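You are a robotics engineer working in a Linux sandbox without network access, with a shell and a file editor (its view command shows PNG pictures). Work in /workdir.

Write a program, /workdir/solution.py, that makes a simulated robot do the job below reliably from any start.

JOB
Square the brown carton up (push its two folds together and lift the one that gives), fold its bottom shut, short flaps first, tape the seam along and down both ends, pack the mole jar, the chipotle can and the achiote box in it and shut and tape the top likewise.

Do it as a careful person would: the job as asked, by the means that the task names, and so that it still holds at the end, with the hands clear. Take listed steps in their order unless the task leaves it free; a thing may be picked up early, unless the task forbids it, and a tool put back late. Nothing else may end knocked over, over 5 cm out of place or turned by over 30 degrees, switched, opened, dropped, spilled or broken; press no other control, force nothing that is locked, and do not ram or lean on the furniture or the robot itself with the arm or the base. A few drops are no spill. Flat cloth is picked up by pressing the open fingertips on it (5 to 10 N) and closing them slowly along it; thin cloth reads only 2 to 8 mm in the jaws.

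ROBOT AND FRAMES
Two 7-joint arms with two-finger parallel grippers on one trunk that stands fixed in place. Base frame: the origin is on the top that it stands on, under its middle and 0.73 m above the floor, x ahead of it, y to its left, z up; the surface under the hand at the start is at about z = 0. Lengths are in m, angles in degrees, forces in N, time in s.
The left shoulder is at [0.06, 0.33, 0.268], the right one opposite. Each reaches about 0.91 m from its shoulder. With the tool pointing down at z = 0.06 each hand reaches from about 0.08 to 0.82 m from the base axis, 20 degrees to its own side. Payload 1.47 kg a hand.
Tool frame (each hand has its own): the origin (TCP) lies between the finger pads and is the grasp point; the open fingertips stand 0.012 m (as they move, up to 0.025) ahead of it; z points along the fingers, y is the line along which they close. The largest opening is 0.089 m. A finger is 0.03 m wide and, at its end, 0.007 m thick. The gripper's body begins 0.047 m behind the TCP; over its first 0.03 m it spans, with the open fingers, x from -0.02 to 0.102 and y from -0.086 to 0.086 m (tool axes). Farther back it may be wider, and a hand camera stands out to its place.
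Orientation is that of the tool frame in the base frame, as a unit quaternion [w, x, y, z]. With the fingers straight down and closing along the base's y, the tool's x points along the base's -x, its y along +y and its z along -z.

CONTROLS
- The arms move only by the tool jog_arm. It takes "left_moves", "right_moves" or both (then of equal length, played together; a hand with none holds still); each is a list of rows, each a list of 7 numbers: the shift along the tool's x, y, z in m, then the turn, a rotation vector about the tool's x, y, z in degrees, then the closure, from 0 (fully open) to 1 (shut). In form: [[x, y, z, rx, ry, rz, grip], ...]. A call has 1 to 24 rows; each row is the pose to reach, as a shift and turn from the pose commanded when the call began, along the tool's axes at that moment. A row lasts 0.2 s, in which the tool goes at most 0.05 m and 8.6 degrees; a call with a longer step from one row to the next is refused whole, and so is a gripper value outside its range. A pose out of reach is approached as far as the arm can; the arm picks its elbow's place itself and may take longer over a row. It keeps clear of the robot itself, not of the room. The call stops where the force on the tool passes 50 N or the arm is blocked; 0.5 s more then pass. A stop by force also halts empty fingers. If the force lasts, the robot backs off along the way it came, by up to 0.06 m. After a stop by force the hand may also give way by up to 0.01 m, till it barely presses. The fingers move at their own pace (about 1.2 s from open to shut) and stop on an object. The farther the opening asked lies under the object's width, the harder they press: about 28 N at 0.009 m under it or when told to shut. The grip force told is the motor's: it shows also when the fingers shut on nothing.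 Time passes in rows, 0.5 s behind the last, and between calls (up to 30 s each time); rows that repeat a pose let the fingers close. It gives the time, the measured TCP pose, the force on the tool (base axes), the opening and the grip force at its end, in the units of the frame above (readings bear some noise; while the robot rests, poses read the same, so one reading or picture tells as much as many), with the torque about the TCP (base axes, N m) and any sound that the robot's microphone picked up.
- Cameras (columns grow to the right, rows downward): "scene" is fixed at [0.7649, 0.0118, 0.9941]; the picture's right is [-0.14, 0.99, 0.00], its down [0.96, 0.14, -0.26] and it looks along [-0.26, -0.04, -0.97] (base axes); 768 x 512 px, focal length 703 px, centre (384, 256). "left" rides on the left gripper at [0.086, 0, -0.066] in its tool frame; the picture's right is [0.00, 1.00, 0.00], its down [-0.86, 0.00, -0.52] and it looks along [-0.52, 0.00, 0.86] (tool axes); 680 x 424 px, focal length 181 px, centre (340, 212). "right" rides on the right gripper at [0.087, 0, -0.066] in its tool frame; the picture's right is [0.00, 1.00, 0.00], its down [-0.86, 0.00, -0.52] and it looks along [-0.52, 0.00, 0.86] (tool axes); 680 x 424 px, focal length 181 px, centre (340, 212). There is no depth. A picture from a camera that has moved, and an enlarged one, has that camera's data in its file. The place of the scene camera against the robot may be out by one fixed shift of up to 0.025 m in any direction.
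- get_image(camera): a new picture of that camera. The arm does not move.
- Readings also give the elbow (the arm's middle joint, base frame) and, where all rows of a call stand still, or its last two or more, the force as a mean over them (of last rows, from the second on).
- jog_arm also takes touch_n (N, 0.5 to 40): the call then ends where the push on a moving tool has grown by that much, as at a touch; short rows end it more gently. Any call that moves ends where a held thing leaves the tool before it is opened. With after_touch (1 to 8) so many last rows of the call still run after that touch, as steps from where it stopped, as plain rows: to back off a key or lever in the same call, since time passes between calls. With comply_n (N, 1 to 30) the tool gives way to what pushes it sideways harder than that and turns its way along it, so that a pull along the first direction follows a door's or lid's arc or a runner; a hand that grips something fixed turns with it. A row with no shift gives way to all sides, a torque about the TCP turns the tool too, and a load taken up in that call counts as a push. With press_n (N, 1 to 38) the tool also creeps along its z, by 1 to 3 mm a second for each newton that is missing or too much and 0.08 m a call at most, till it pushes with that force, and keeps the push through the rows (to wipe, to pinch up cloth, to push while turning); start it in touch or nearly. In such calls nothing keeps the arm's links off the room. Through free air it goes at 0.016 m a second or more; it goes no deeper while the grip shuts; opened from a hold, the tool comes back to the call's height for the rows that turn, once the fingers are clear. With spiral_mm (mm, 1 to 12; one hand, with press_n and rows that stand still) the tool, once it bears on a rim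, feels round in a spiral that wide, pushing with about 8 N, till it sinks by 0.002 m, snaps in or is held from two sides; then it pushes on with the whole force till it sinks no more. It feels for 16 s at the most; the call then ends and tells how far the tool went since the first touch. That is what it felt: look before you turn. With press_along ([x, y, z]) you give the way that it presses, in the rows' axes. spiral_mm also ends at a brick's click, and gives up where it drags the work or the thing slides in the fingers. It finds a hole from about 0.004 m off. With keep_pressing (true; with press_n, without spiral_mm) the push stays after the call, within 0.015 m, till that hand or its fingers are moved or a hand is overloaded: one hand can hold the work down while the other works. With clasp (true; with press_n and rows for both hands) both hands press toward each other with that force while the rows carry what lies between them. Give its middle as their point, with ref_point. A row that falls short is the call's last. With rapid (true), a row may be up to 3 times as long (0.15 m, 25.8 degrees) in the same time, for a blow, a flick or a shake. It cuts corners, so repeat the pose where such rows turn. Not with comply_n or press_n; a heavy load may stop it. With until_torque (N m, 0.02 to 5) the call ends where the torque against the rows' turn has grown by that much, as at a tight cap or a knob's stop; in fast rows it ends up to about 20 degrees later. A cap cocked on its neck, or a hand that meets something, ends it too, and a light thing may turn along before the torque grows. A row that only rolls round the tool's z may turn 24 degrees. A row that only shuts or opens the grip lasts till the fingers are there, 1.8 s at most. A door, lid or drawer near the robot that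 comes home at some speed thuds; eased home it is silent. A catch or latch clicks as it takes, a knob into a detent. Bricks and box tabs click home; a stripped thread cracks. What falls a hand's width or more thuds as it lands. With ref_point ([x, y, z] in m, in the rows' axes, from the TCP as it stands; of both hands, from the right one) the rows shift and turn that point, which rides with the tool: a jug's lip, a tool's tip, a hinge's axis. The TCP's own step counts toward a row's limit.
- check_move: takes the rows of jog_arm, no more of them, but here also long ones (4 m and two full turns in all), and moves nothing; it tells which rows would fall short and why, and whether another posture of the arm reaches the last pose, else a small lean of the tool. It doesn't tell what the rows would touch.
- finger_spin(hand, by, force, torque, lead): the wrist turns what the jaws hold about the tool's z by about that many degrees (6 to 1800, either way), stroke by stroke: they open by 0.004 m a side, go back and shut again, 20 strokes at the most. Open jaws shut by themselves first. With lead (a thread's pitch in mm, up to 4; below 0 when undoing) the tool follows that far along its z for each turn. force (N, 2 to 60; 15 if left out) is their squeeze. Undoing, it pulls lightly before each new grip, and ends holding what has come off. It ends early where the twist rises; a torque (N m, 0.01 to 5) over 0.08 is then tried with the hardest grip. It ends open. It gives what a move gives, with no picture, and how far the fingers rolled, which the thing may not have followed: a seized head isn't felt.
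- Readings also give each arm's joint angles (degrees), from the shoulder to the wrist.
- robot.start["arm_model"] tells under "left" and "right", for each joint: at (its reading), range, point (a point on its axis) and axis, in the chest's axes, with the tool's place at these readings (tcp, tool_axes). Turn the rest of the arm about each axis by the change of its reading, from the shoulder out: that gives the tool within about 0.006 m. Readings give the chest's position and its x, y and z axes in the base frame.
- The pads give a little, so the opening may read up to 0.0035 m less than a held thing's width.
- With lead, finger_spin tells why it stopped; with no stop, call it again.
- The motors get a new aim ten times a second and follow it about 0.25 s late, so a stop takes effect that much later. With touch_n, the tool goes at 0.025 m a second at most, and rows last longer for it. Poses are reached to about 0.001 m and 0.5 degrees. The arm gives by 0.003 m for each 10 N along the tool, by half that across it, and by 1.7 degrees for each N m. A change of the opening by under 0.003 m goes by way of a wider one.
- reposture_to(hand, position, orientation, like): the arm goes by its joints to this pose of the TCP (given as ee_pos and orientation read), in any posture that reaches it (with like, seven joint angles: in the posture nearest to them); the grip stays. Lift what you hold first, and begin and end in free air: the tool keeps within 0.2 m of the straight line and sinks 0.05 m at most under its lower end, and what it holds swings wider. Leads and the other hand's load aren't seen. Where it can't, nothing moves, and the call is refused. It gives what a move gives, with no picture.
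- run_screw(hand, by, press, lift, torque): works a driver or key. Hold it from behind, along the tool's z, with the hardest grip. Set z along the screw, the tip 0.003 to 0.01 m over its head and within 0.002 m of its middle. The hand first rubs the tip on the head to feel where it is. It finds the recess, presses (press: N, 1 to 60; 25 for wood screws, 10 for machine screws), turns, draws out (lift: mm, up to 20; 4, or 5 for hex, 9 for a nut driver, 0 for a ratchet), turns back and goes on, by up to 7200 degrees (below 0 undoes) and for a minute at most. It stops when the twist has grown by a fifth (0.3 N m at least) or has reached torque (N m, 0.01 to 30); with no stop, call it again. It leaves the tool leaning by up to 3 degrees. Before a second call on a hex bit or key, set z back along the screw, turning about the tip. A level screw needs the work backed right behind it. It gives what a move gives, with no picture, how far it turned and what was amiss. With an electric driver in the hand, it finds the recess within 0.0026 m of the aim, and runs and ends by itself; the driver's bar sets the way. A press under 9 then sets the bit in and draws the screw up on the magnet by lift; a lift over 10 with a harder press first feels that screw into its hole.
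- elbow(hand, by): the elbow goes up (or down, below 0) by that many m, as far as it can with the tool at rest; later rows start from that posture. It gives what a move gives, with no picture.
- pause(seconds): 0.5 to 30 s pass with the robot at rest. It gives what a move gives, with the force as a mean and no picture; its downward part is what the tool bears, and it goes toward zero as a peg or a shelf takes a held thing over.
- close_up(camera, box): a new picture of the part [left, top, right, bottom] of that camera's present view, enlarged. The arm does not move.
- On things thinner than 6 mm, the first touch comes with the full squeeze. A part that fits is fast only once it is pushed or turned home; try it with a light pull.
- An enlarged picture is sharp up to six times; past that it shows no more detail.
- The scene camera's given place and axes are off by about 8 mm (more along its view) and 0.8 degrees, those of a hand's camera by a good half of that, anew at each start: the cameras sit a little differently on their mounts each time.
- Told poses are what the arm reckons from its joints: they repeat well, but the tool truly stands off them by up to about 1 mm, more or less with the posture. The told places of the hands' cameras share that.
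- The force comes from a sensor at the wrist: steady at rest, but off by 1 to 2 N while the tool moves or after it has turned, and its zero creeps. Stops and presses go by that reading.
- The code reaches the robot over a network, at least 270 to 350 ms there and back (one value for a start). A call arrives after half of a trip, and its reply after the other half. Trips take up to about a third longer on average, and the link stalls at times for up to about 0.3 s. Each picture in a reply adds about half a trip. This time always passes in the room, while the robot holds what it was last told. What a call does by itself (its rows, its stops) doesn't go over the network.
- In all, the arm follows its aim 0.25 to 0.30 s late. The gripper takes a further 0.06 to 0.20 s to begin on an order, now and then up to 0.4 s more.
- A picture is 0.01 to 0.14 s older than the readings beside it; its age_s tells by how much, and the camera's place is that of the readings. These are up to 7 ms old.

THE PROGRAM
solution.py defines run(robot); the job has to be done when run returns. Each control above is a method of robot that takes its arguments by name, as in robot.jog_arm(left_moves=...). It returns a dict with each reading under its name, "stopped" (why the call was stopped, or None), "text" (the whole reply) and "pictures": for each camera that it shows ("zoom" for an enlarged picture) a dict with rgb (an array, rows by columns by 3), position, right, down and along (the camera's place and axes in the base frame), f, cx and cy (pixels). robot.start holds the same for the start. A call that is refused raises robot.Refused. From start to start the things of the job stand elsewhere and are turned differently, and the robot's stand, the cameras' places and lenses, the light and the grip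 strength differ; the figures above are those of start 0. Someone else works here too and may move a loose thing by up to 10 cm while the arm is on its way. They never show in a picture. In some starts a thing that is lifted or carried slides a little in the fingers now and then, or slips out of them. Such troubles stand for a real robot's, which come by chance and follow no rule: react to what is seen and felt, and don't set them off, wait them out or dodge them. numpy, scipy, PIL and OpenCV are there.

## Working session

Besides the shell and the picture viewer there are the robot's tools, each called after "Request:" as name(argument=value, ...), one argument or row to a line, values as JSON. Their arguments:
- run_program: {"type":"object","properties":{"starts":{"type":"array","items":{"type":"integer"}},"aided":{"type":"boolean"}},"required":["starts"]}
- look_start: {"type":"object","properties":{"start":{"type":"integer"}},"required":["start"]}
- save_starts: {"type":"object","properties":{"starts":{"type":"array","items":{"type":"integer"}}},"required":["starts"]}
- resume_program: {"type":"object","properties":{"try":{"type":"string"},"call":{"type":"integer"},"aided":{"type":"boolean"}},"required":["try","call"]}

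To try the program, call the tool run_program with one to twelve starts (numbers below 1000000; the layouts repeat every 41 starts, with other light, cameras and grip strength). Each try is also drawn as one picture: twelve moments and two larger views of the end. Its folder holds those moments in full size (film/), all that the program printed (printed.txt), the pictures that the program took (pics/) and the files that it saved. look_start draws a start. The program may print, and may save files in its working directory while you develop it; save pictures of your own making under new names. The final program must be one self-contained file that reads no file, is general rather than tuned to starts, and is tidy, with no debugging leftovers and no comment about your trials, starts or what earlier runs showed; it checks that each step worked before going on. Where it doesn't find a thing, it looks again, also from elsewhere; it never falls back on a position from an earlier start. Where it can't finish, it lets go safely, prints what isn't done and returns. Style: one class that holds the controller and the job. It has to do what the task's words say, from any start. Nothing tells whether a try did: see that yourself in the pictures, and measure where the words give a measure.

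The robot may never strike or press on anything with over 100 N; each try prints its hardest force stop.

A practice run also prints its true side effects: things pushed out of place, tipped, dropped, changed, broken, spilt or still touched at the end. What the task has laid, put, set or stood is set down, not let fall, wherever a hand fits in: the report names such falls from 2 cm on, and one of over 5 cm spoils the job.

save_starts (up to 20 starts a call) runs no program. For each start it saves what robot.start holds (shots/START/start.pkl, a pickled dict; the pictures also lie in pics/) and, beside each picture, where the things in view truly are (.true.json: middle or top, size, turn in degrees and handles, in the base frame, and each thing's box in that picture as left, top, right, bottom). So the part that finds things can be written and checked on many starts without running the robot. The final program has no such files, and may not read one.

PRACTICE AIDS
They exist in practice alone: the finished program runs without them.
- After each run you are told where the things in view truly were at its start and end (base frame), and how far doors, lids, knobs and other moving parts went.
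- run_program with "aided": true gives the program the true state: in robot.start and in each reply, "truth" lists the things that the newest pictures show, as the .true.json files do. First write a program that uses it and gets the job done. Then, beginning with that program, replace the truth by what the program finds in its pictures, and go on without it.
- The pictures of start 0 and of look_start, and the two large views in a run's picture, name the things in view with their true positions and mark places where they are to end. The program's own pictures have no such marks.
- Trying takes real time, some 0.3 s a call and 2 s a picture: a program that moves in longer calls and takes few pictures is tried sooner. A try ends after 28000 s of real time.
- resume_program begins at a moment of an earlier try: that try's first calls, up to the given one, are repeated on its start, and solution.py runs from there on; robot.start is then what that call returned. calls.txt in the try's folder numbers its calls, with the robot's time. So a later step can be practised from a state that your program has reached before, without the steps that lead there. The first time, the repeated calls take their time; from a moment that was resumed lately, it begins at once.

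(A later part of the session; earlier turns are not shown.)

```bash
cd /workdir; cat src/c_motion.py
```

```text
class Packer:
    """Drives both arms and does the job."""

    def __init__(self, robot):
        self.robot, self.reply = robot, robot.start
        self.rng = np.random.default_rng(0)
        self.arm = {h: Arm(robot.start["arm_model"][h], np.array(robot.start["chest position"])) for h in HANDS}
        self.aim = {h: (*self.measured(h), 0.0) for h in HANDS}  # commanded place, axes and grip
        self.held = {}  # hand: the name of what it holds
        self.home = {}  # name: the pose that a thing was first taken from, and the hand's pose to set it there
        self.things = {}  # name: obstacle blocks
        self.pose = {}  # name: x, y and heading
        self.form = "flat"  # the carton's shape
        self.upright = False  # whether its top is up
        self.facing = np.eye(3)  # the table's axes: out toward its edge, to the left and up
        self.free = -0.6, 0.46  # how far to the right and left the table is known to be free of the room
        self.table_end = None  # how far out on it the carton's middle may stand
        self.taped_at = None  # the carton's heading when the last strip was laid
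        self.new_strip = False  # whether a strip has been laid and not yet looked at
        self.lie = "tape gun"  # how the gun lies on the table
        self.gun_tilt = 0.0  # how far the gun is tilted in the fingers
        self.taping_tilt = 0.0  # the tilt for which the carton has been set
        self.failures = 0  # how often the present step has gone wrong
        self.holding_down = False  # whether the left hand presses on the carton
        self.sounds = []
        self.cameras = {"left": new_camera(1), "right": new_camera(1), "scene": new_camera(0.5)}

    # ------------------------------------------------------------ readings

    def measured(self, hand):
        w, x, y, z = self.reply[hand + "_orientation"]
        return np.array(self.reply[hand + "_ee_pos"]), Rotation.from_quat([x, y, z, w]).as_matrix()

    def joints(self, hand):
        return np.array(self.reply[hand + "_joint angles"])

    def force(self, hand):
        return np.array(self.reply.get(hand + "_mean force", self.reply[hand + "_wrist_force"]))

    def width(self, hand):
        return self.reply[hand + "_gripper_width"]

    def tool_balls(self, hand, grip):
        """Balls round a hand and what it holds, in its tool frame."""
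        load = np.reshape(LOADS.get(self.held.get(hand), ()), (-1, 4))
        if hand == "right":
            load[:, :3] = load[:, :3] @ rot(Y, self.gun_tilt).T
        return np.vstack([hand_balls(grip), load])

    def check_held(self):
        for hand, name in self.held.items():
            if self.width(hand) < WIDTHS[name] - 0.008 or self.reply[hand + "_gripper_force"] < 6:
                self.call("pause", seconds=2)
                if self.width(hand) < WIDTHS[name] - 0.008:
                    del self.held[hand]
                    self.note(name, self.pose[name])
                    raise Trouble(f"the {name} has slipped from the fingers")

    # -------------------------------------------------------------- moving

    def move(self, steps, step=0.04, turn=7.5, **options):
        """Plays steps {hand: (place, axes, grip)} one after the other. Tells whether they ran to their end."""
        rows, last = [], dict(self.aim)
        for goals in steps:
            n = max(steps_between(last[h], goal, step, turn) for h, goal in goals.items())
            rows += [dict(zip(goals, row)) for row in zip(*(between(last[h], goal, n) for h, goal in goals.items()))]
            last.update(goals)
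        while rows:
            batch, before = rows[:int(np.ceil(len(rows) / np.ceil(len(rows) / 22)))], dict(self.aim)
            moves = {}
            for h in batch[0]:
                self.guard(h, [row[h] for row in batch])
                p0, R0, _ = self.aim[h]
                moves[h + "_moves"] = [np.r_[R0.T @ (p - p0), rotvec(R0.T @ R), g].tolist() for p, R, g in (r[h] for r in batch)]
            self.call("jog_arm", **moves, **options)
            self.aim.update(batch[-1])
            stopped = self.reply["stopped"]
            if stopped:
                if "as much as" not in stopped: print("halt", stopped[8:100])  # DEV
                self.settle(before, batch[0])
            self.check_held()
            if stopped:
                row = min(int(re.search(r"row (\d+)", stopped + "row 99")[1]), len(batch))
                return PARTED in stopped and self.move(rows[row - 1:], step, turn, **options)
            rows = rows[len(batch):]
            for h, (place, axes, grip) in batch[-1].items():
                (p, R), give = self.measured(h), norm(self.force(h))
                if norm(place - p) > 0.006 + 0.0012 * give or norm(rotvec(axes.T @ R)) > 3 + 0.4 * give:
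                    print("astray", h, place - p, self.joints(h), self.reply["text"].split("time:")[0])  # DEV
                    self.aim[h], stopped = (p, R, grip), True
            if stopped:
                return False
        return True

    def call(self, control, **arguments):
        self.reply = getattr(self.robot, control)(**arguments)
        self.sounds += (self.reply.get("heard") or "").replace(",", " ").split()

    def settle(self, before, moving):
        """After a stop both hands stay where they are; the left one takes up its push on the carton again."""
        self.aim = {h: (*self.measured(h), self.aim[h][2]) for h in HANDS}
        if self.holding_down and "left" not in moving:
            self.move([{"left": before["left"]}])

    def go(self, hand, *poses, **options):
        return self.move([{hand: pose} for pose in poses], **options)

    def shift(self, hand, by, **options):
        return self.go(hand, moved(self.aim[hand], by), **options)

    def grip(self, hand, closure):
        return self.go(hand, moved(self.aim[hand], 0, closure))

    def press(self, hand, way, newtons, rest, give, most):
        """Edges along a way till the push, over the force at rest, is as asked. give: metres for each newton."""
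        gone = 0.0
        for _ in range(12):
            missing = newtons + (self.force(hand) - rest) @ way
            if abs(missing) < 0.3 + 0.08 * newtons:
                return True
            by = float(np.clip(missing * give, -0.008, min(0.008, most - gone)))
            gone += by
            if abs(by) < 1e-4 or not self.shift(hand, by * way, step=0.004):
                break
        return abs(missing) < 0.4 * newtons

    # ------------------------------------------------------------ planning

    def blocks(self, but=()):
        return [b for name, blocks in self.things.items() if name not in but for b in blocks]

    def body(self, hand, q, grip):
        """Centres and radii of the balls round an arm, its hand and its load."""
        arm, tool = self.arm[hand], self.tool_balls(hand, grip)
        p, R = arm.pose(q)
        return (np.concatenate([arm.balls(q), p[:, None] + tool[:, :3] @ np.swapaxes(R, 1, 2)], 1),
                np.r_[arm.radii, tool[:, 3]])

    def standing(self, hand):
        centres, radii = self.body(hand, self.joints(hand)[None], self.aim[hand][2])
        return centres[0], radii

    def hand_gap(self, hand, path, but=(), avoid=None):
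        """How near a hand and its load come to the things, and to the balls to avoid, along a path."""
        path = densify(path)
        tools = [self.tool_balls(hand, grip) for _, _, grip in path]
        centres = np.array([p + tool[:, :3] @ R.T for (p, R, _), tool in zip(path, tools)])
        gap = gap_to_blocks(centres, tools[0][:, 3], self.blocks(but)).min()
        return gap if avoid is None else min(gap, gap_to_balls(centres, tools[0][:, 3], *avoid).min() - 0.01)

    def follow(self, hand, q, path, avoid=None):
        """Tracks a path from each posture. Gives their marks (above 0: it can be done) and their tracks."""
        arm, tracks, worst, haste = self.arm[hand], [], np.zeros(len(q)), np.zeros(len(q))
        for p, R, _ in densify(path):
            new, error = arm.solve(q, p, R, 3)
            worst, haste = np.maximum(worst, error / 0.004), np.maximum(haste, np.abs(new - q).max(1))
            tracks.append(new)
            q = new
        tracks = np.stack(tracks, 1)
        balls = arm.balls(tracks.reshape(-1, 7))
        gap = gap_to_blocks(balls, arm.radii, self.blocks())
        if avoid is not None:
            gap = np.minimum(gap, gap_to_balls(balls, arm.radii, *avoid) - 0.01)
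        gap, slack = gap.reshape(len(q), -1).min(1), arm.slack(tracks).min(1)
        mark = np.minimum.reduce([(gap - 0.005) / 0.05 - (gap < 0) / 2, (slack - 3) / 25, (45 - haste) / 28]).clip(None, 1)
        return np.where(worst > 1, np.minimum(mark, 0) - np.log(np.maximum(worst, 1)), mark), tracks

    def explain(self, hand, track):  # DEV
        if track is None: return print(hand, "no posture")  # DEV
        arm = self.arm[hand]; G = {n: gap_to_blocks(arm.balls(track)[:, :, None], arm.radii[:, None], b).min(0) for n, b in self.things.items()}  # DEV
        n = min(G, key=lambda n: G[n].min())  # DEV
        print(hand, n, "gap %.3f ball %d slack %.0f haste %.0f" % (G[n].min(), G[n].argmin(), arm.slack(track).min(), np.abs(np.diff(track, axis=0)).max(initial=0)), track[arm.slack(track).argmin()].round())  # DEV
    def guard(self, hand, rows):
        """Refuses rows that would run the arm into something."""
        arm = self.arm[hand]
        track = self.follow(hand, self.joints(hand)[None], [self.aim[hand]] + rows[::-3][::-1])[1][0]
        gaps = gap_to_blocks(arm.balls(track), arm.radii, self.blocks())
        if gaps.min() < min(0, gaps[0] - 0.005):
            self.explain(hand, track)  # DEV
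            raise Trouble(f"the {hand} arm would hit something")

    def plan(self, hand, path, avoid=None, tries=160):
        """The best posture to begin a path in: its mark and its track."""
        now = self.joints(hand)
        q = self.arm[hand].postures(path[0][0], path[0][1], now, self.rng, tries)
        if not len(q):
            return -9.0, None
        marks, tracks = self.follow(hand, q, path, avoid)
        elbow = self.arm[hand].balls(q)[:, 6, 2]
        far = 0.0004 * (1 + 2 * self.failures) * norm(q - now)
        best = np.argmax(np.minimum(marks, 0.3 + 0.25 * marks) - far + 0.6 * elbow - np.abs(q) @ AWKWARD - (marks < 0))
        return marks[best], tracks[best]

    def route(self, hand, goal, margin=0.03):
        """Postures by which an arm gets to a goal through free air, with this margin or, failing that, a smaller one."""
        arm, grip, start = self.arm[hand], self.aim[hand][2], self.joints(hand)
        blocks, other, own = self.blocks(), self.standing(OTHER[hand]), len(ARM_BALLS)

        def gaps(q):
            centres, radii = self.body(hand, q, grip)
            foot = [block(arm.points[0] - 0.15 * UP, np.eye(3), (0.11, 0.11, 0.3))]
            return np.minimum.reduce([gap_to_blocks(centres, radii, blocks), gap_to_balls(centres, radii, *other) - 0.01,
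                                      gap_to_blocks(centres[:, own - 4:], radii[own - 4:], foot),
                                      gap_to_balls(centres[:, own - 3:], radii[own - 3:], centres[:, :7], radii[:7]),
                                      gap_to_balls(centres[:, own + 1:], radii[own + 1:], centres[:, 7:12], radii[7:12]) + 0.01])

        ends = gaps(np.array([start, goal])) - 0.003

        def free(a, b):
            q = np.linspace(a, b, int(np.abs(b - a).max() / 3) + 2)
            need = np.minimum(margin, np.minimum(ends[0] + 0.0005 * norm(q - start), ends[1] + 0.0005 * norm(q - goal)))
            return (gaps(q) >= need).all()

        def chain(tree, k):
            return [] if k < 0 else chain(tree, tree[k][1]) + [tree[k][0]]

        if hand not in self.held and free(start, goal):
            return [goal]
        line = np.linspace(start, goal, 5)
        p, R = arm.pose(line)
        for rise in (0, 0.04, 0.08, 0.13):  # the tool keeps over the straight line, and as low as it can
            places = np.linspace(p[0], p[-1], 5) + rise * vec(0, 0.8, 1, 0.8, 0)[:, None] * UP
            way = arm.solve(line, places, R, 8, turned=False)[0]
            if arm.slack(way[1:-1]).min() > 5 and all(map(free, way, way[1:])):
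                return way[1:]
        trees = [(start, -1)], [(goal, -1)]
        for tree in trees:  # straight up is the likeliest way out
            p, R = arm.pose(tree[0][0][None])
            for rise in (0.06, 0.13, 0.22):
                q = arm.solve(tree[-1][0][None], p[0] + rise * UP, R[0], 8)[0][0]
                if q[3] > 35 and free(tree[-1][0], q):
                    tree.append((q, len(tree) - 1))
        pairs = sorted(product(range(len(trees[0])), range(len(trees[1]))), key=max)
        for attempt in range(int(4.5 / margin)):
            for i, j in pairs:
                if free(trees[0][i][0], trees[1][j][0]):
                    way, short = chain(trees[0], i) + chain(trees[1], j)[::-1], []
                    while len(way) > 1:
                        way = way[next(k for k in range(len(way) - 1, 0, -1) if k == 1 or free(way[0], way[k])):]
                        short.append(way[0])
                    return short
            side, pairs = attempt % 2, []
            target = start + (goal - start) * self.rng.random() + self.rng.normal(0, 20 + attempt / 25, 7)
            target = np.clip(target, arm.range[0] + 8, arm.range[1] - 8)
            k = int(np.argmin([norm(q - target) for q, _ in trees[side]]))
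            origin = trees[side][k][0]
            q = origin + (target - origin) * min(1, self.rng.uniform(20, 90) / norm(target - origin))
            if q[3] > 35 and free(origin, q):
                trees[side].append((q, k))
                mate = int(np.argmin([norm(w - q) for w, _ in trees[1 - side]]))
                pairs = [(mate, len(trees[1]) - 1) if side else (len(trees[0]) - 1, mate)]
        if margin > 0.005:
            return self.route(hand, goal, margin / 2)
        print("route", start.round(), goal.round(), ends, len(trees[0]), len(trees[1]))  # DEV
        raise Trouble(f"there is no free way for the {hand} arm")

    def swing(self, hand, q, depth=0):
        """Goes to a posture along the straight line between the joint angles."""
        way = np.linspace(self.joints(hand), q, 15)
        p, R = self.arm[hand].pose(way)
        bulge = norm(p - np.linspace(p[0], p[-1], 15)).max()
        short = np.ptp(way, axis=0).max() < (45 if hand in self.held else 100)
        if depth >= 3 or (short and bulge < 0.12 and p[:, 2].min() > min(p[0, 2], p[-1, 2]) - 0.03):
            try:
                before = dict(self.aim)
                self.call("reposture_to", hand=hand, position=p[-1].tolist(), like=q.tolist(),
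                          orientation=np.roll(Rotation.from_matrix(R[-1]).as_quat(), 1).tolist())
                self.aim[hand], stopped = (*self.measured(hand), self.aim[hand][2]), self.reply["stopped"]
                if np.abs(q - self.joints(hand)).max() > 8 or stopped: print("swing", hand, q.round(), self.joints(hand), stopped)  # DEV
                if stopped:
                    self.settle(before, [hand])
                self.check_held()
                if not stopped:
                    return
                if PARTED not in stopped or depth > 4:
                    raise Trouble(f"the {hand} arm was stopped on its way")
            except self.robot.Refused as refusal:
                print("refused", hand, depth, q.round(), refusal)  # DEV
                if depth >= 3:
                    if not self.go(hand, *[(a, b, self.aim[hand][2]) for a, b in zip(p[2::3], R[2::3])]):
                        raise Trouble(f"the {hand} arm cannot get on")
                    return
        self.swing(hand, (self.joints(hand) + q) / 2, depth + 1)
        self.swing(hand, q, depth + 1)

    def glide(self, hand, path):
        """Takes a load to the start of a path along straight lines. Tells whether the arm can go that way."""
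        now, goal, other = self.aim[hand], path[0], self.standing(OTHER[hand])
        high = [moved(w, (max(now[0][2], goal[0][2]) - w[0][2]) * UP) for w in (now, *between(now, goal, 2))]
        for lead in ([now, goal], [now, high[1], goal], [now, *high, goal]):
            if self.hand_gap(hand, lead, avoid=other) > 0.002 and self.follow(hand, self.joints(hand)[None], lead + path, other)[0][0] > 0.15:
                return self.go(hand, *lead[1:], step=0.03)
        print("no glide", hand)  # DEV
        return False

    def reach(self, steps):
        """Brings the hands to the first of the steps, in postures that suit all of them."""
        goals = {}
        for hand in steps[0]:
            if hand in self.held and self.glide(hand, [step[hand] for step in steps]):
                return
            avoid = None if OTHER[hand] in steps[0] else self.standing(OTHER[hand])
            for tries in (160, 900):
                mark, track = self.plan(hand, [step[hand] for step in steps], avoid, tries)
                if mark > 0.15:
                    break
            if mark < 0.4: print("reach", round(mark, 2), end=" "); self.explain(hand, track)  # DEV
            if mark < -0.1 - 0.06 * self.failures:  # a straighter elbow will do at need, but no touch
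                raise Trouble(f"the {hand} arm has no room to work")
            goals[hand] = track[0]

        def room(hand):
            return gap_to_balls(*self.body(hand, goals[hand][None], 0), *self.standing(OTHER[hand]))[0]

        for hand in sorted(goals, key=room, reverse=True):
            for q in self.route(hand, goals[hand]):
                self.swing(hand, q)
        self.move(steps[:1])

    def choose(self, way, options, but=("carton", "table"), best=-np.inf, first=None, enough=ROOMY):
        """The first option whose way leaves hands and arms enough room, or else the one that leaves most, and its mark.

        With first, the hands' room counts in only so many steps."""
        choice = None
        for option in options:
            steps = way(option)
            paths = {hand: [step[hand] for step in steps] for hand in steps[0]}
            mark = min(self.hand_gap(hand, path[:first], but) for hand, path in paths.items()) / 0.02
            for hand, path in paths.items():
                if mark > best:
                    mark = min(mark, self.plan(hand, path, tries=40)[0])
            if mark > best:
                best, choice = mark, option
            if best > enough:
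                break
        return choice, best

    def least_mark(self, needs, best):
        """The least of the marks for each (way, options), less a little for other poor ones. It is only worked out while over best."""
        marks = []
        for way, options in needs:
            if min(marks, default=np.inf) > best:
                marks.append(self.choose(way, options, best=best)[1])
        least, *others = sorted(marks)
        return least - 0.2 * sum(max(0.4 - mark, 0) for mark in others)
```

```bash
cd /workdir; sed -n '85,$p' src/f_pack.py; sed -n 1,124p src/d_find.py; sed -n '160,$p' src/d_find.py; sed -n 250,280p src/b_sight.py; cat dev/runstate.py
```

```text
    def pack(self, name):
        """Puts a thing in the carton, unless it has fallen into it, and sees that it stands in its berth."""
        if name in self.pose and (not self.failures or self.attempt(f"find the {name} on the table", partial(self.find, name))):
            self.stow(name)
        else:
            self.reach(self.stow_way(name, self.pose["carton"], play=0.03)[:1])
        for _ in range(4):
            off = self.seen_inside(name)
            self.things.pop(name, None)
            self.pose.pop(name, None)
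            if norm(off) < 0.009:
                return
            self.nudge(name, off)
        raise Trouble(f"the {name} does not stay in its place in the carton")

    # ------------------------------------------------------------- the job

    def steps(self):
        def shut(side):
            return [(f"set the carton straight to shut its {side}", self.face_the_gun),
                    (f"fold the short {side} flaps", self.fold_short_flaps), (f"fold the long {side} flaps", self.fold_long_flaps),
                    (f"tape the first half of the {side} seam", self.tape_half), ("turn the carton round", self.turn_round),
                    (f"tape the second half of the {side} seam", self.tape_half)]

        return [("find the things", self.survey), ("square the carton", self.square), ("stand it bottom up", partial(self.tip_over, 0, "tube")),
                *shut("bottom"), ("lay it on its side", partial(self.tip_over, 1, "lying")), ("stand it upright", partial(self.tip_over, 2, "open")),
                *((f"pack the {name}", partial(self.pack, name)) for name in GOODS), *shut("top"), ("take the hands away", self.stand_back)]

    def back_off(self, for_good=False):
        """Lifts the hands off the work and puts back what they hold."""
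        if "carton" in self.pose:
            self.note("carton", self.pose["carton"])
        self.holding_down &= not for_good
        for hand in HANDS[self.holding_down:]:
            for _ in range(4):
                if self.hand_gap(hand, [self.aim[hand]], ("leaflet", "room")) < 0.02:
                    self.shift(hand, 0.05 * UP, step=0.01, touch_n=15)
        for hand in list(self.held):
            self.put_back(hand)

    def attempt(self, text, *actions):
        """Tells whether the actions have worked."""
        try:
            for action in actions:
                action()
        except (Trouble, self.robot.Refused) as trouble:
            print(f"Trying to {text}: {trouble}.")
            self.trouble(text, trouble)  # DEV
            return False
        return True

    def do_job(self):
        steps = self.steps()
        for number, (text, step) in enumerate(steps):
            if not self.begin(number, text): continue  # DEV
            for self.failures in range(TRIES):
                if self.attempt(text, step):
                    break
                self.attempt("back off", partial(self.back_off, self.failures == TRIES - 1))
            else:
                self.attempt("take the hands away", self.stand_back)
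                print("Not done: " + "; ".join(text for text, _ in steps[number:]) + ".")
                return
        print("The carton is packed, and taped shut at the bottom and the top.")


def run(robot):
    Packer(robot).do_job()

    # ------------------------------------------------------------- finding

    def views(self, pictures):
        balls = [np.concatenate(part) for part in zip(*(self.standing(h) for h in HANDS))]
        return [View(picture, self.cameras[name], *balls) for name, picture in pictures.items()]

    def look(self, cameras=("scene", "left", "right")):
        return self.views({name: self.robot.get_image(camera=name)["pictures"][name] for name in cameras})

    def size(self):
        return np.ptp(SHAPES[self.form][0][0].reshape(-1, 3), axis=0)

    def outline(self, name):
        """Prisms that hold a thing."""
        if name == "tape gun":
            parts = slab(0.14, 0.03, 0, 0.048), slab(0.106, 0.12, 0, 0.058, HUB - 0.007 * Y), slab(0.08, 0.07, 0, 0.056, (0.21, -0.012, 0))
            return [as_it_lies(part, self.lie) for part in parts]
        if name == "leaflet":
            return [slab(0.01, 0.42, 0, 0.3) @ LEAFLET_LEAN.T]
        if name in GOODS:
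            return [slab(*GOODS[name][:2], 0, GOODS[name][2] + CARD)]
        if name == "carton" and self.form == "open":
            return SHAPES["open"][0][0]
        length, width, height = (0.3, 0.15, 0.014) if name == "tray" else self.size()
        return [slab(length, width, 0, height)]

    def note(self, name, pose):
        """Records where a thing is, also as an obstacle."""
        self.pose[name], self.things[name] = np.array(pose, float), []
        for prism in self.outline(name):
            corners = placed(prism, pose)
            R = frame(placed(prism[1, 0], pose[:3]) - placed(prism[0, 0], pose[:3]), corners[0, 0] - corners[0, 1])
            self.things[name].append(block(corners.mean((0, 1)), R, np.ptp(corners.reshape(-1, 3) @ R, axis=0)))

    def hide(self, views, name):
        for view in views:
            for prism in self.outline(name):
                view.hide(placed(prism * (1.03, 1.03, 1), self.pose[name]))

    def spy(self, views, name, *ranges):
        """Looks for a thing in the views and records it. Tells whether it is there."""
        found = []
        for form in {"carton": [self.form], "tape gun": LIES}.get(name, [name]):
            pose = search(views, SHAPES[form], *ranges)
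            mark = quality(views, SHAPES[form], pose)
            self.report(name, pose, mark)  # DEV
            if mark > LEAST_QUALITY.get(name if name == "carton" else form, 0.15):
                found.append((likeness(views, SHAPES[form], pose[None])[0], form, pose))
            if form == name and mark > 0.5:
                break
        if not found:
            return False
        _, form, pose = max(found)
        if name == "tape gun":
            self.lie = form
        self.note(name, pose)
        return True

    def spy_near(self, views, name, reach, pose):
        if name == "carton":
            bulk = [block((*pose[:2], self.size()[2] / 2), rot(UP, pose[2]), self.size())]
            for view in views:  # from close by, a flap that stands a little askew would count for too much
                view.trust *= np.clip(gap_to_blocks(view.place[None], 0, bulk) / 0.35, 0.05, 1) ** 2
            slant = [(-30, 90, 15)] if self.form == "lying tube" else []
            return self.spy(views, name, *around(pose, reach, 0.04, 24 if reach < 0.2 else 84, 12), *slant)
        if name == "tape gun":
            hub = search(views, [(drum(0.037, 0.053, 0.055), "some red", 1)], *around(placed(HUB, pose), reach + 0.05, 0.025))
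            return self.spy(views, name, *around((*hub[:2], pose[2]), 0.14, 0.02, 180, 10))
        return self.spy(views, name, *around(pose, reach, 0.02, 60 * (name == "achiote box"), 60))

    def find(self, name, cameras=("scene", "left", "right")):
        """Looks for a thing near its last place and, if it is not there, all round from above."""
        for reach in (0.12, 0.4):
            views = self.look(cameras)
            for other in self.pose if name != "carton" else ():
                if other == "carton" or reach > 0.2 and other not in (name, "tray"):
                    self.hide(views, other)
            if self.spy_near(views, name, reach, self.pose[name]):
                return views
            if reach < 0.2:
                self.stand_back()
                cameras = self.cameras
        raise Trouble(f"the {name} is not to be seen as it should be")

    def near_side(self, hand):
        """How near to the robot a hand can stay, clear of the leaflet."""
        return max(self.arm[hand].points[0, 0] + 0.44, self.pose.get("leaflet", [0.4])[0] + 0.15)

    def stand_back(self):
        """Takes the free hands up to where their cameras overlook the table: after each failure to other places."""
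        apart, rise = ((0.24, 0), (0.34, 0.04), (0.16, 0.07))[self.failures % 3]
        height, ahead = (0.24, 0) if self.form == "flat" and not self.failures else (0.33 + rise, 0.5)
        free = [h for h in HANDS if h not in self.held and not (self.holding_down and h == "left")]
        if free:
            middle = 0.25 * self.facing[1, 0] - 0.08
            self.reach([{h: (vec(self.near_side(h), middle + apart * SIDE[h], height), frame(ahead * X - UP, X), 0.0) for h in free}])

    def fence(self, spare=(-0.01, -0.01)):
        """Keeps the arms from what may stand beside and behind the things on the table, beyond this much room to the right and left."""
        out, aside, _ = self.facing.T
        sides = [middle @ aside + s * np.abs(aside @ R) @ half for name, blocks in self.things.items()
                 if name in ("tape gun", "tray") for middle, R, half in blocks for s in (-1, 1)]
        right, left = self.free = min([self.free[0]] + [y - spare[0] for y in sides]), max([self.free[1]] + [y + spare[1] for y in sides])
        back = min(-0.2, *(arm.points[0] @ out - 0.18 for arm in self.arm.values()))
        self.things["table"] = [block((0.4, 0, -0.05), np.eye(3), (2, 2, 0.1))]
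        self.things["room"] = [block(self.facing @ middle, self.facing, size) for middle, size in (
            ((0.3, right - 0.1, 0.5), (2, 0.2, 2)), ((0.3, left + 0.5, 0.07), (1.4, 1, 0.2)), ((0.3, left + 0.56, 0.1), (1.4, 1, 0.28)),
            ((0, 0, 0.5), (0.08, 0.08, 1)), ((back - 0.1, 0, 0.5), (0.2, 3, 2)))]

    def spy_flat(self, views):
        """Finds the flat carton, and learns from it how each camera shows colours and whether the table stands cornerwise."""
        for view in views:
            table = view.sample(mesh((0.3, 0.7, 0.02), (-0.55, 0.4, 0.02), 0))
            if np.isfinite(table).any():
                view.camera.brown[:2] += np.nanpercentile(table, 40, 0)[:2] + (0.19, 0.24)
        if not self.spy(views, "carton", (0.3, 0.8, 0.03), (-0.4, 0.4, 0.03), (6, 180, 12)):
            return False
        for view in views:
            card = view.sample(placed(mesh((-0.17, 0.17, 0.02), (-0.1, 0.1, 0.02), 0.01), self.pose["carton"]))
            if np.isfinite(card).mean() > 0.2:
                view.camera.brown += np.nanmedian(card, 0)
        self.facing = rot(UP, 45 * round((heading(self.pose["carton"]) + 8) / 45))
        return True
        self.table_end = (pose @ self.facing)[0] + 0.04
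        self.fence((0.09, 0.02))

    def approach(self, name, way, options=(None,), cameras=("scene", "left", "right")):
        """Brings the hands to the start of way(pose, option) and looks again. Gives the steps and the option that suits."""
        for _ in range(4):
            was = self.pose[name]
            option = self.choose(partial(way, was), options(was) if callable(options) else options,
                                 (name, "table", "tray" * (name in GOODS)), first=2 if name in GOODS else None)[0]
            self.reach(way(was, option))
            start = dict(self.aim)
            self.find(name, cameras)
            steps = way(self.pose[name], option)
            if all(steps_between(start[h], steps[0][h], 0.03, 12) == 1 and self.aim[h] is start[h] for h in steps[0]):
                self.move(steps[:1])
                return steps, option
        raise Trouble(f"the {name} does not stay in its place")

    def off_leaflet(self, pose, margin=0.015):
        """The carton's pose, moved out as far as it takes to keep its foot off the leaflet."""
        foot, out, _ = axes_of(self.pose["leaflet"])
        short = margin - ((placed(slab(*self.size()[:2], 0, 0), pose) - foot) @ out).min()
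        return pose + max(short, 0) * out

    def rim(self, pose):
        """Points round the carton's foot."""
        corners = slab(*self.size()[:2], 0.006, 0)[0]
        return placed(np.concatenate([np.linspace(a, b, 16) for a, b in zip(corners, np.roll(corners, 1, 0))]), pose)

    def crowding(self, pose):
        """By how much the carton would stand too near to other things or too far out."""
        return max((pose @ self.facing)[0] - self.table_end, 0) + sum(
            max(room - gap_to_blocks(self.rim(pose), 0, self.things.get(name, [])), 0)
            for name, room in (("tape gun", 0.09), ("tray", 0.04), *((name, 0.1) for name in GOODS)))

    def best_place(self, headings, *needs):
        """A pose for the carton in which the hands have room for each (way, options) that is needed, and its mark.

        For taping, its right end should be well back from the table's edge, so that the gun cannot fall to the floor."""
        def cost(pose):
            far = max(norm(pose[:2] - arm.points[0, :2]) for arm in self.arm.values())
            out, aside, turn = pose @ self.facing
            return abs(far - 0.58) + 0.2 * abs(aside) + 3 * self.crowding(pose) + (out + 0.45 * abs(cos(turn))) * (headings is TAPING)

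        now, places = self.pose["carton"], []
        for (rank, turn), y, margin in product(enumerate(headings), np.arange(-0.21, 0.1, 0.03), (0.015, 0.04, 0.075, 0.11, 0.15)):
            pose = self.off_leaflet(self.facing @ vec(0.43 + margin, y, now[2] + wrap(turn - now[2], 180)), margin)
            if gap_to_blocks(self.rim(pose), 0, self.blocks(("carton", "table", "leaflet"))) > 0.015:
                places.append((cost(pose) + 0.012 * rank, pose))
        if self.form != "lying tube" and min(abs(wrap(turn - now[2], 180)) for turn in headings) < 6:
            places.append((cost(now) - 0.07, now))
        places = [pose for _, pose in sorted(places, key=lambda p: p[0])]
        best, choice = -np.inf, None
        for number, pose in enumerate(places if headings is TAPING else places[:9] + places[9::3]):
            self.note("carton", pose)
            mark = self.least_mark([(partial(way, pose), options) for way, options in needs], best)
            if mark > best:
                best, choice = mark, pose
            if best > (0.4 if headings is TAPING else 0.5 if number < 26 else 0.3):
                break
        self.note("carton", now)
        if best < 0.4: print("place", round(best, 2), choice)  # DEV
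        return choice.copy(), best
        for camera, error in zip(cameras, result.x[3:].reshape(-1, 6) * doubt):
            camera.error = error
        return pose + result.x[:3] * (0.01, 0.01, 1)
    return pose


# ---------------------------------------------------------------- the job

PARTED = "held thing"  # a stop with these words also comes when fingers that pressed on something come off it
GUN_GRIP = 0.045  # the fingers take the handle this far from its middle, toward the roll
# How far the hand may lean toward the handle's end, best first. For taping, a lean keeps the wrist high over the leaflet.
TAPING_TILTS, CARRYING = (18, 14, 10, 5, 0, -6, -12, -17), [(tilt, False) for tilt in (0, -6, -12, -24, 10)]
ROLLER, ROLLER_RADIUS = vec(-0.191, -0.033, 0.008), 0.012  # in the frame of the tool that holds the gun
FLAT = 2.0  # by this angle the flat carton stands open
TRIES = 5  # at each step
# Headings of the carton's seam that suit each piece of work, best first.
TIPPING, TAPING, PACKING = (95, 105, 85, 115, 75), (95, 102, 109, 116, 123), (105, 95, 115, 85, 125, 75)
ROOMY = 0.6  # a mark at which a way is good enough
ROLLS = (10, 0, 20, -10, 32, -22, 45, -35)  # how far a hand may lean toward the robot, best first
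# How far the hands of a clasp may lean out, best first: just under the carton's top, and where it reaches higher beside them.
STEEP, WIDE = vec(16, 36, 8), vec(28, 48, 38)
STYLES = [(roll, rank) for rank in range(3) for roll in ROLLS]  # for a clasp: the lean toward the robot, and which lean out
# How the goods are gripped: the TCP's height, its place from their middle toward the camera, and the tool's lean.
GRASPS = {"mole jar": (0.052, 0.006, 17), "chipotle can": (0.048, 0.006, 17), "achiote box": (0.034, 0.002, 8)}
WIDTHS = {"tape gun": 0.022, **{name: size[1] for name, size in GOODS.items()}}
# Balls round each thing, in the frame of the tool that holds it.
LOADS = {"tape gun": [(-.188, -.034, .008, .03), (-.084, .026, .008, .058), (-.14, -.025, .008, .03),
                      (.1, 0, .008, .02), (.06, 0, .008, .02), (-.04, 0, .008, .03)],
         "mole jar": [(0, 0, .015, .042)], "chipotle can": [(0, 0, .022, .036)],
         "achiote box": [(-.02, 0, .013, .028), (.02, 0, .013, .028)]}
import sys,pickle; sys.path.insert(0,'/workdir/dev')
import dry,numpy as np,time
from mock import Mock
from functools import partial
def at(run,k):
    ns,d=dry.make(0); S=pickle.load(open(f'/workdir/runs/{run}/start.pkl','rb')); T=pickle.load(open(f'/workdir/runs/{run}/state_{k}.pkl','rb'))
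    S.update(T.pop('_reply')); d=type(d)(Mock(ns,0,S)); d.__dict__.update(T); d.robot.g={h:d.aim[h][2] for h in d.aim}
    return ns,d
```

```bash
cd /workdir; cat > solution.py <<'E'
import pickle
def run(robot):
    s=robot.start
    pickle.dump({k:v for k,v in s.items() if k!='pictures'},open('moment.pkl','wb'))
    print({k:s[k] for k in s if k.startswith('right') or k in('stopped','time','heard')})
    for i in range(5):
        r=robot.get_image(camera='scene')
        print(r.get('time'),[(t['centre'],t.get('yaw'),t.get('tilt')) for t in r.get('truth',[]) if 'gun' in t['name']])
E
```

```text
(no output)
```

Request:
resume_program(
  try="073_start22002",
  call=152,
  aided=true,
)

```text
start 22002: the program ran to its end; ended at 313 s after 5 calls; force stops 0; side effects: tape gun on the floor; pantry box back bottom is still touched; pantry box front bottom is still touched; picture: runs/074_start22002/film.png
truly, at the start (base frame, m): mole jar middle [0.539, 0.3, 0.038], turned 79.0 degrees; brown carton inside top [0.653, -0.24, 0.089], turned 90.0 degrees; chipotle can middle [0.627, 0.266, 0.027], turned 61.0 degrees; achiote box middle [0.716, 0.232, 0.019], turned 73.0 degrees; carton leaflet middle [0.242, -0.013, 0.133], turned 70.0 degrees; brown carton back top flap middle [0.513, -0.07, 0.012], turned to 0.0 degrees (shut 90.0, open 0.0); brown carton front top flap middle [0.514, -0.24, 0.002], turned to 0.0 degrees (shut 90.0, open 0.0); brown carton left top flap middle [0.518, -0.275, 0.009], turned to 0.0 degrees (shut 90.0, open 0.0); brown carton back wall middle [0.607, -0.07, 0.012], turned to 178.0 degrees (shut 90.0, open 0.0); brown carton left wall middle [0.608, -0.275, 0.009], turned to 2.0 degrees (shut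 90.0, open 0.0)
truly, at the end (base frame, m): brown carton middle [0.578, -0.132, 0.136], turned 109.0 degrees; mole jar middle [0.539, 0.3, 0.038], turned 79.0 degrees; brown carton inside top [0.496, -0.16, 0.181], turned 109.0 degrees; chipotle can middle [0.627, 0.266, 0.027], turned 61.0 degrees; achiote box middle [0.716, 0.232, 0.019], turned 73.0 degrees; brown carton back bottom flap middle [0.453, -0.168, 0.19], turned to 85.6 degrees (shut 90.0, open 0.0); brown carton front bottom flap middle [0.538, -0.146, 0.191], turned to 84.3 degrees (shut 90.0, open 0.0); brown carton back wall middle [0.412, -0.182, 0.136], turned to 92.3 degrees (shut 90.0, open 0.0); brown carton left bottom flap middle [0.522, -0.231, 0.182], turned to 91.3 degrees (shut 90.0, open 0.0); brown carton left wall middle [0.534, -0.272, 0.136], turned to 87.7 degrees (shut 90.0, open 0.0); brown carton back top flap middle [0.413, -0.181, 0.043], turned to 1.0 degrees (shut 90.0, open 0.0); brown carton front top flap middle [0.578, -0.132, 0.043], turned to 0.1 degrees (shut 90.0, open 0.0); brown carton left top flap middle [0.534, -0.272, 0.047], turned to -0.0 degrees (shut 90.0, open 0.0); carton leaflet middle [0.242, -0.013, 0.133], turned 70.0 degrees
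truly, parts that move: brown carton back top flap turns from 90 (shut) to 0 (open) degrees: 0 at the start, -0.1 to 1.4 on the way, 1 at the end; brown carton front top flap turns from 90 (shut) to 0 (open) degrees: 0 at the start, -0.3 to 0.6 on the way, 0.1 at the end; brown carton left top flap turns from 90 (shut) to 0 (open) degrees: 0 at the start, 0 to 0 on the way, -0 at the end; brown carton back wall turns from 90 (shut) to 0 (open) degrees: 178 at the start, 45 to 178 on the way, 92.3 at the end; brown carton left wall turns from 90 (shut) to 0 (open) degrees: 2 at the start, 2 to 135 on the way, 87.7 at the end; brown carton left bottom flap turns from 90 (shut) to 0 (open) degrees: 0 at the start, 0 to 149.8 on the way, 91.3 at the end; brown carton front bottom flap turns from 90 (shut) to 0 (open) degrees: 0 at the start, 0 to 89.6 on the way, 84.3 at the end; brown carton back bottom flap turns from 90 (shut) to 0 (open) degrees: 0 at the start, 0 to 90.3 on the way, 85.6 at the end
{'stopped': 'stopped (right hand): the held thing left the tool; the commanded pose is now the measured one', 'time': 310.9, 'right_ee_pos': [0.7048, -0.4581, 0.4548], 'right_orientation': [0.079, 0.812, -0.055, 0.576], 'right_wrist_force': [0.0, -0.3, -0.1], 'right_torque': [0.02, 0.05, -0.01], 'right_gripper_width': 0.0, 'right_gripper_force': 21.3, 'right_joint angles': [7.0, 1.9, -19.2, 116.9, -4.1, -9.8, 0.6], 'right_elbow': [0.1209, -0.34, 0.5589], 'heard': 'thud, thud'}
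None []
None []
None []
None []
None []
```

```bash
cd /workdir; cp final_068.py solution.py; cat > /tmp/carry.py <<'E'
import glob,re
for d in sorted(glob.glob('runs/073_*')+glob.glob('runs/068_*')):
    L=[l.split() for l in open(d+'/calls.txt') if re.match(r'\d',l)]
    s=''.join(l[3][0] for l in L)
    out=[]
    for m in re.finditer('ggjjjgj',s):
        rest=s[m.end():m.end()+14]
        if rest[0]=='r': out.append('%d:%s'%(m.end(),re.match('r+',rest)[0].count('r')))
        else: out.append('-')
    st=int(d.split('start')[1]); print(d,st%41,' '.join(out))
E
python3 /tmp/carry.py
cat > /tmp/t26.py <<'E'
import sys,pickle; sys.path.insert(0,'/workdir/dev')
import dry,numpy as np
ns,d=dry.make(26); S=pickle.load(open('/workdir/dev/drystates/drystate_26.pkl','rb'))
st,d.robot.q,d.robot.g,d.robot.cmd=S[6]; d.__dict__.update(st); d.call('pause',seconds=1)
print(d.pose, d.taping_tilt)
for pose in (d.pose['carton'].copy(),(.496,-.16,109)):
  d.note('carton',pose)
  for t in ns['TAPING_TILTS']:
    d.gun_tilt=t
    m=d.hold_for_gun([(t,True)],.22)[1]; m2=d.hold_for_gun([(t,False)],.22)[1]
    print(t,round(m,2),round(m2,2),end=' ')
    d.explain('right',d.plan('right',[w['right'] for w in d.gun_way((t,True))])[1]) if hasattr(d,'explain') else print()
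E
python3 /tmp/t26.py
```

```text
runs/068_start14204 18 - - 490:5 -
runs/068_start148037 27 - - - -
runs/068_start192090 5 - - - 198:4 - - - -
runs/068_start422553 7 - - - -
runs/068_start46481 28 - - - - -
runs/068_start469700 4 - - - -
runs/068_start482950 11 - - - -
runs/068_start484361 28 - - - -
runs/068_start601882 2 - - - 600:5 649:5
runs/068_start760044 27 - - - - - -
runs/068_start772990 17 
runs/068_start868120 27 - - - -
runs/073_start22002 26 149:3
runs/073_start2370 33 - - - -
runs/073_start299781 30 - - - 325:1
runs/073_start339446 7 - - - -
runs/073_start339734 8 - - 462:5 565:5
runs/073_start399534 30 - - - -
runs/073_start593612 14 - - - 579:5
runs/073_start610691 37 - - - - - -
runs/073_start706588 35 - - - -
runs/073_start762778 14 - - - -
runs/073_start823729 39 - - - - - - -
runs/073_start959602 38 
{'carton': array([  0.471,  -0.211, 109.   ]), 'leaflet': array([  0.332,  -0.046, -20.   ]), 'tape gun': array([   0.686,   -0.441, -166.   ]), 'mole jar': array([ 0.539,  0.3  , 79.   ]), 'chipotle can': array([ 0.627,  0.266, 61.   ]), 'achiote box': array([ 0.716,  0.232, 73.   ])} 0
18 0.2 0.26 right leaflet gap 0.014 ball 2 slack 27 haste 21 [ 19. -46.   5. 154.  73.   1. -61.]
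14 0.26 0.29 right leaflet gap 0.018 ball 2 slack 28 haste 19 [   5.  -43.    6.  153.  115.   14. -106.]
10 0.34 0.33 right leaflet gap 0.022 ball 2 slack 28 haste 20 [   3.  -45.   12.  153.  135.   14. -120.]
5 0.41 0.4 right leaflet gap 0.026 ball 2 slack 26 haste 20 [   3.  -46.   11.  155.  147.   19. -134.]
0 0.49 0.46 right leaflet gap 0.030 ball 2 slack 18 haste 20 [   4.  -46.    8.  158.  157.   25. -145.]
-6 0.26 0.52 right leaflet gap 0.019 ball 1 slack 12 haste 22 [   0.  -47.   10.  162.  163.   34. -149.]
-12 0.13 0.58 right leaflet gap 0.015 ball 1 slack 6 haste 23 [   1.  -48.   10.  163.  169.   39. -154.]
-17 -0.04 0.64 right leaflet gap 0.007 ball 1 slack 2 haste 24 [  -4.  -44.   16.  168.  173.   53. -154.]
18 0.12 0.24 right leaflet gap 0.010 ball 1 slack 35 haste 22 [ -4. -35.  15. 146. 109.  16. -97.]
14 0.26 0.3 right leaflet gap 0.018 ball 2 slack 31 haste 24 [   4.  -35.   18.  143.  144.    8. -127.]
10 0.33 0.33 right leaflet gap 0.022 ball 2 slack 22 haste 22 [   1.  -36.   19.  145.  153.   13. -135.]
5 0.32 0.4 right leaflet gap 0.026 ball 2 slack 10 haste 23 [   3.  -37.   16.  148.  165.   18. -149.]
0 0.16 0.46 right leaflet gap 0.019 ball 1 slack 6 haste 24 [  -2.  -38.   20.  152.  169.   26. -150.]
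-6 0.18 0.53 right leaflet gap 0.006 ball 1 slack 4 haste 28 [ -20.  -45.   39.  156.  171.   37. -137.]
-12 -0.12 0.58 right leaflet gap 0.006 ball 1 slack 2 haste 28 [-26.  23.   7. 148. -36. -93.  11.]
-17 -1.22 0.62 right leaflet gap 0.006 ball 1 slack 2 haste 36 [-45.  31.  30. 147. -38. -93.  -0.]
```

```bash
cd /workdir; cat dev/ed.py; python3 - <<'E'
import sys; sys.path.insert(0,'dev')
def sub(f,a,b):
    s=open('src/'+f).read(); assert s.count(a)==1,(a,s.count(a)); open('src/'+f,'w').write(s.replace(a,b))
sub('e_job.py','''for step in self.strip_way(self.pose["carton"])]

    def hold_for_gun''','''for step in self.strip_way(self.pose["carton"], tilt)]

    def hold_for_gun''')
sub('e_job.py','''    def roller_at(self, along_seam, height, pose=None):
        """The right hand with the gun upright and its roller at this place over the carton's middle line."""
        middle, along, across = axes_of(self.pose["carton"] if pose is None else pose, left=True)
''','''    def roller_at(self, along_seam, height, pose, tilt):
        """The right hand with the gun upright and its roller at this place over the carton's middle line."""
        middle, along, across = axes_of(pose, left=True)
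''')
sub('e_job.py','R @ rot(Y, -self.gun_tilt), 1.0','R @ rot(Y, -tilt), 1.0')
sub('e_job.py','def strip_way(self, pose, _=None):','def strip_way(self, pose, tilt):')
sub('e_job.py','self.roller_at(*w, pose)}','self.roller_at(*w, pose, tilt)}')
sub('e_job.py','''        (middle, along, _), steps = axes_of(self.pose["carton"], left=True), self.strip_way(self.pose["carton"])
''','''        pose = self.pose["carton"]
        (middle, along, _), steps = axes_of(pose, left=True), self.strip_way(pose, self.gun_tilt)
''')
sub('e_job.py','self.roller_at(wall + on, height) for','self.roller_at(wall + on, height, pose, self.gun_tilt) for')
sub('e_job.py','''        self.gun_tilt = self.taping_tilt
        gripped = self.take_gun([(self.gun_tilt, True)] + [(tilt, False) for tilt in TAPING_TILTS if tilt <= self.gun_tilt])
        self.reach(self.strip_way(self.pose["carton"]))
''','''        holds = [(tilt, True) for tilt in sorted(TAPING_TILTS, key=lambda tilt: abs(tilt - self.taping_tilt))]
        if self.hold_for_gun(holds, 0.15)[1] < 0.15:
            holds = [(tilt, False) for tilt in TAPING_TILTS if tilt <= self.taping_tilt]
        gripped = self.take_gun(holds)
        self.reach(self.strip_way(self.pose["carton"], self.gun_tilt))
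''')
sub('e_job.py','''        self.gun_tilt = self.taping_tilt = self.hold_for_gun([(tilt, False) for tilt in TAPING_TILTS], 0.42)[0][0]
        goal, mark = self.best_place(TAPING, (lambda _, hold: self.gun_way(hold)[1:], [(self.gun_tilt, True)]), *needs)
        if mark < 0.22:
            goal = self.best_place(TAPING, (self.strip_way, [None]), *needs)[0]
''','''        self.taping_tilt = self.hold_for_gun([(tilt, False) for tilt in TAPING_TILTS], 0.42)[0][0]
        goal, mark = self.best_place(TAPING, (lambda _, hold: self.gun_way(hold)[1:], [(self.taping_tilt, True)]), *needs)
        if mark < 0.22:
            goal = self.best_place(TAPING, (self.strip_way, [self.taping_tilt]), *needs)[0]
''')
sub('e_job.py','''        self.take_gun(CARRYING)
        self.set_down(''','''        self.take_gun(self.holds_for_place(spot))
        self.set_down(''')
sub('e_job.py','''                self.take_gun(CARRYING)
''','''                self.take_gun(self.holds_for_place(self.home["tape gun"][0]))
''')
sub('e_job.py','''    def gun_way(self, hold):''','''    def holds_for_place(self, pose):
        """The holds in which the gun can be set down in this pose."""
        lows = {hold: self.gun_grasp(pose, *hold)[0] for hold in CARRYING}
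        return [hold for hold, low in lows.items() if self.plan("right", [moved(low, 0.1 * UP), low])[0] > 0.15] or CARRYING

    def gun_way(self, hold):''')
sub('e_job.py','''        self.held[hand] = name
''','''        self.held[hand], self.lifted[hand] = name, (self.pose[name], low[hand])
''')
sub('c_motion.py','''        self.things = {}  # name''','''        self.lifted = {}  # hand: likewise, for the place that it last took a thing from
        self.things = {}  # name''')
sub('c_motion.py','lead + path, other)[0][0] > 0.15:','lead + path, other)[0][0] > 0.1:')
sub('f_pack.py','''        for hand in list(self.held):
            self.put_back(hand)
''','''        for hand, name in list(self.held.items()):
            if not self.attempt(f"put the {name} back", partial(self.put_back, hand)) and hand in self.held:
                self.set_down(hand, *self.lifted[hand])
''')
E
grep -n "strip_way\|roller_at\|gun_tilt" src/*.py dev/dry.py | cut -c1-170
cat > /tmp/t30.py <<'E'
import os,sys,pickle,traceback; sys.path.insert(0,'/workdir/dev')
import dry,numpy as np
ns,d=dry.make(30); vec,rot,UP=ns['vec'],ns['rot'],ns['UP']
for c,yaw in (((.704,-.461),-159),((.69,-.45),-165),((.67,-.46),170)):
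    S=pickle.load(open('/workdir/dev/drystates/drystate_30.pkl','rb'))
    st,d.robot.q,d.robot.g,d.robot.cmd=S[9]; d.__dict__.update(st); d.call('pause',seconds=1); d.failures=2
    d.note('carton',(.632,-.142,-56))
    home=d.pose['tape gun']; d.home['tape gun']=home,None
    d.note('tape gun',vec(*(vec(*c,0)+rot(UP,yaw)@vec(-.092,-.017,0))[:2],yaw))
    try: d.return_gun(); print('ok',d.gun_tilt)
    except ns['Trouble'] as e: print('TROUBLE',e,d.gun_tilt,[x.name for x in traceback.extract_tb(e.__traceback__)][1:6])
E
SRC=src_072 python3 /tmp/t30.py; echo new; python3 /tmp/t30.py
```

```text
def sub(p,*pairs):
    p='/workdir/src/'+p.replace('.py','')+'.py' if '/' not in p else p; s=open(p).read()
    for a,b in zip(pairs[::2],pairs[1::2]):
        assert s.count(a)==1,(p,s.count(a),a)
        s=s.replace(a,b)
    open(p,'w').write(s)
def cut(p,a,b,new):
    p='/workdir/src/'+p.replace('.py','')+'.py' if '/' not in p else p; s=open(p).read(); i=s.index(a); j=s.index(b,i) if b else len(s); open(p,'w').write(s[:i]+new+s[j:])
src/c_motion.py:24:        self.gun_tilt = 0.0  # how far the gun is tilted in the fingers
src/c_motion.py:50:            load[:, :3] = load[:, :3] @ rot(Y, self.gun_tilt).T
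src/e_job.py:434:        return way + onward * [step["right"] for step in self.strip_way(self.pose["carton"], tilt)]
src/e_job.py:461:        self.set_down("right", spot, self.gun_grasp(spot, self.gun_tilt)[0])
src/e_job.py:501:        return place + axes @ rot(Y, self.gun_tilt) @ point
src/e_job.py:512:        self.gun_tilt, _ = self.take("right", "tape gun", lambda pose, hold: self.gun_grasp(pose, *hold),
src/e_job.py:533:        self.reach(self.strip_way(self.pose["carton"], self.gun_tilt))
src/e_job.py:534:        tilt = (43 - 1.25 * self.gun_tilt) * (self.handle_width() / max(gripped, 1) - 1.015)
src/e_job.py:538:        self.gun_tilt += tilt
src/e_job.py:540:    def roller_at(self, along_seam, height, pose, tilt):
src/e_job.py:546:    def strip_way(self, pose, tilt):
src/e_job.py:549:        return [{"right": self.roller_at(*w, pose, tilt)} for w in track + track[:1]]
src/e_job.py:564:        (middle, along, _), steps = axes_of(pose, left=True), self.strip_way(pose, self.gun_tilt)
src/e_job.py:573:        self.go("right", *(self.roller_at(wall + on, height, pose, self.gun_tilt) for on, height in hop), step=0.012)
src/e_job.py:629:            goal = self.best_place(TAPING, (self.strip_way, [self.taping_tilt]), *needs)[0]
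new
Traceback (most recent call last):
  File "/tmp/t30.py", line 6, in <module>
    st,d.robot.q,d.robot.g,d.robot.cmd=S[9]; d.__dict__.update(st); d.call('pause',seconds=1); d.failures=2
                                       ~^^^
KeyError: 9
Traceback (most recent call last):
  File "/tmp/t30.py", line 6, in <module>
    st,d.robot.q,d.robot.g,d.robot.cmd=S[9]; d.__dict__.update(st); d.call('pause',seconds=1); d.failures=2
                                       ~^^^
KeyError: 9
```

```bash
cd /workdir; sed -i 's/=S\[9\];/=S[min(9,max(S))];/; s/d.note(.carton.,(.632/d.form="low"; d.holding_down=False; d.form="tall"; d.note("carton",(.632/' /tmp/t30.py; python3 -c "
import pickle,sys; sys.path.insert(0,'dev'); print(list(pickle.load(open('dev/drystates/drystate_30.pkl','rb'))))"; SRC=src_072 python3 /tmp/t30.py; echo new; python3 /tmp/t30.py
```

```text
[0, 1, 2]
no glide right
reach -9.0 right no posture
TROUBLE the right arm has no room to work 0 ['return_gun', 'put_back', 'set_down', 'reach']
no glide right
reach -9.0 right no posture
TROUBLE the right arm has no room to work 0 ['return_gun', 'put_back', 'set_down', 'reach']
no glide right
reach -9.0 right no posture
TROUBLE the right arm has no room to work 0 ['return_gun', 'put_back', 'set_down', 'reach']
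new
ok -6
ok -6
ok -6
```

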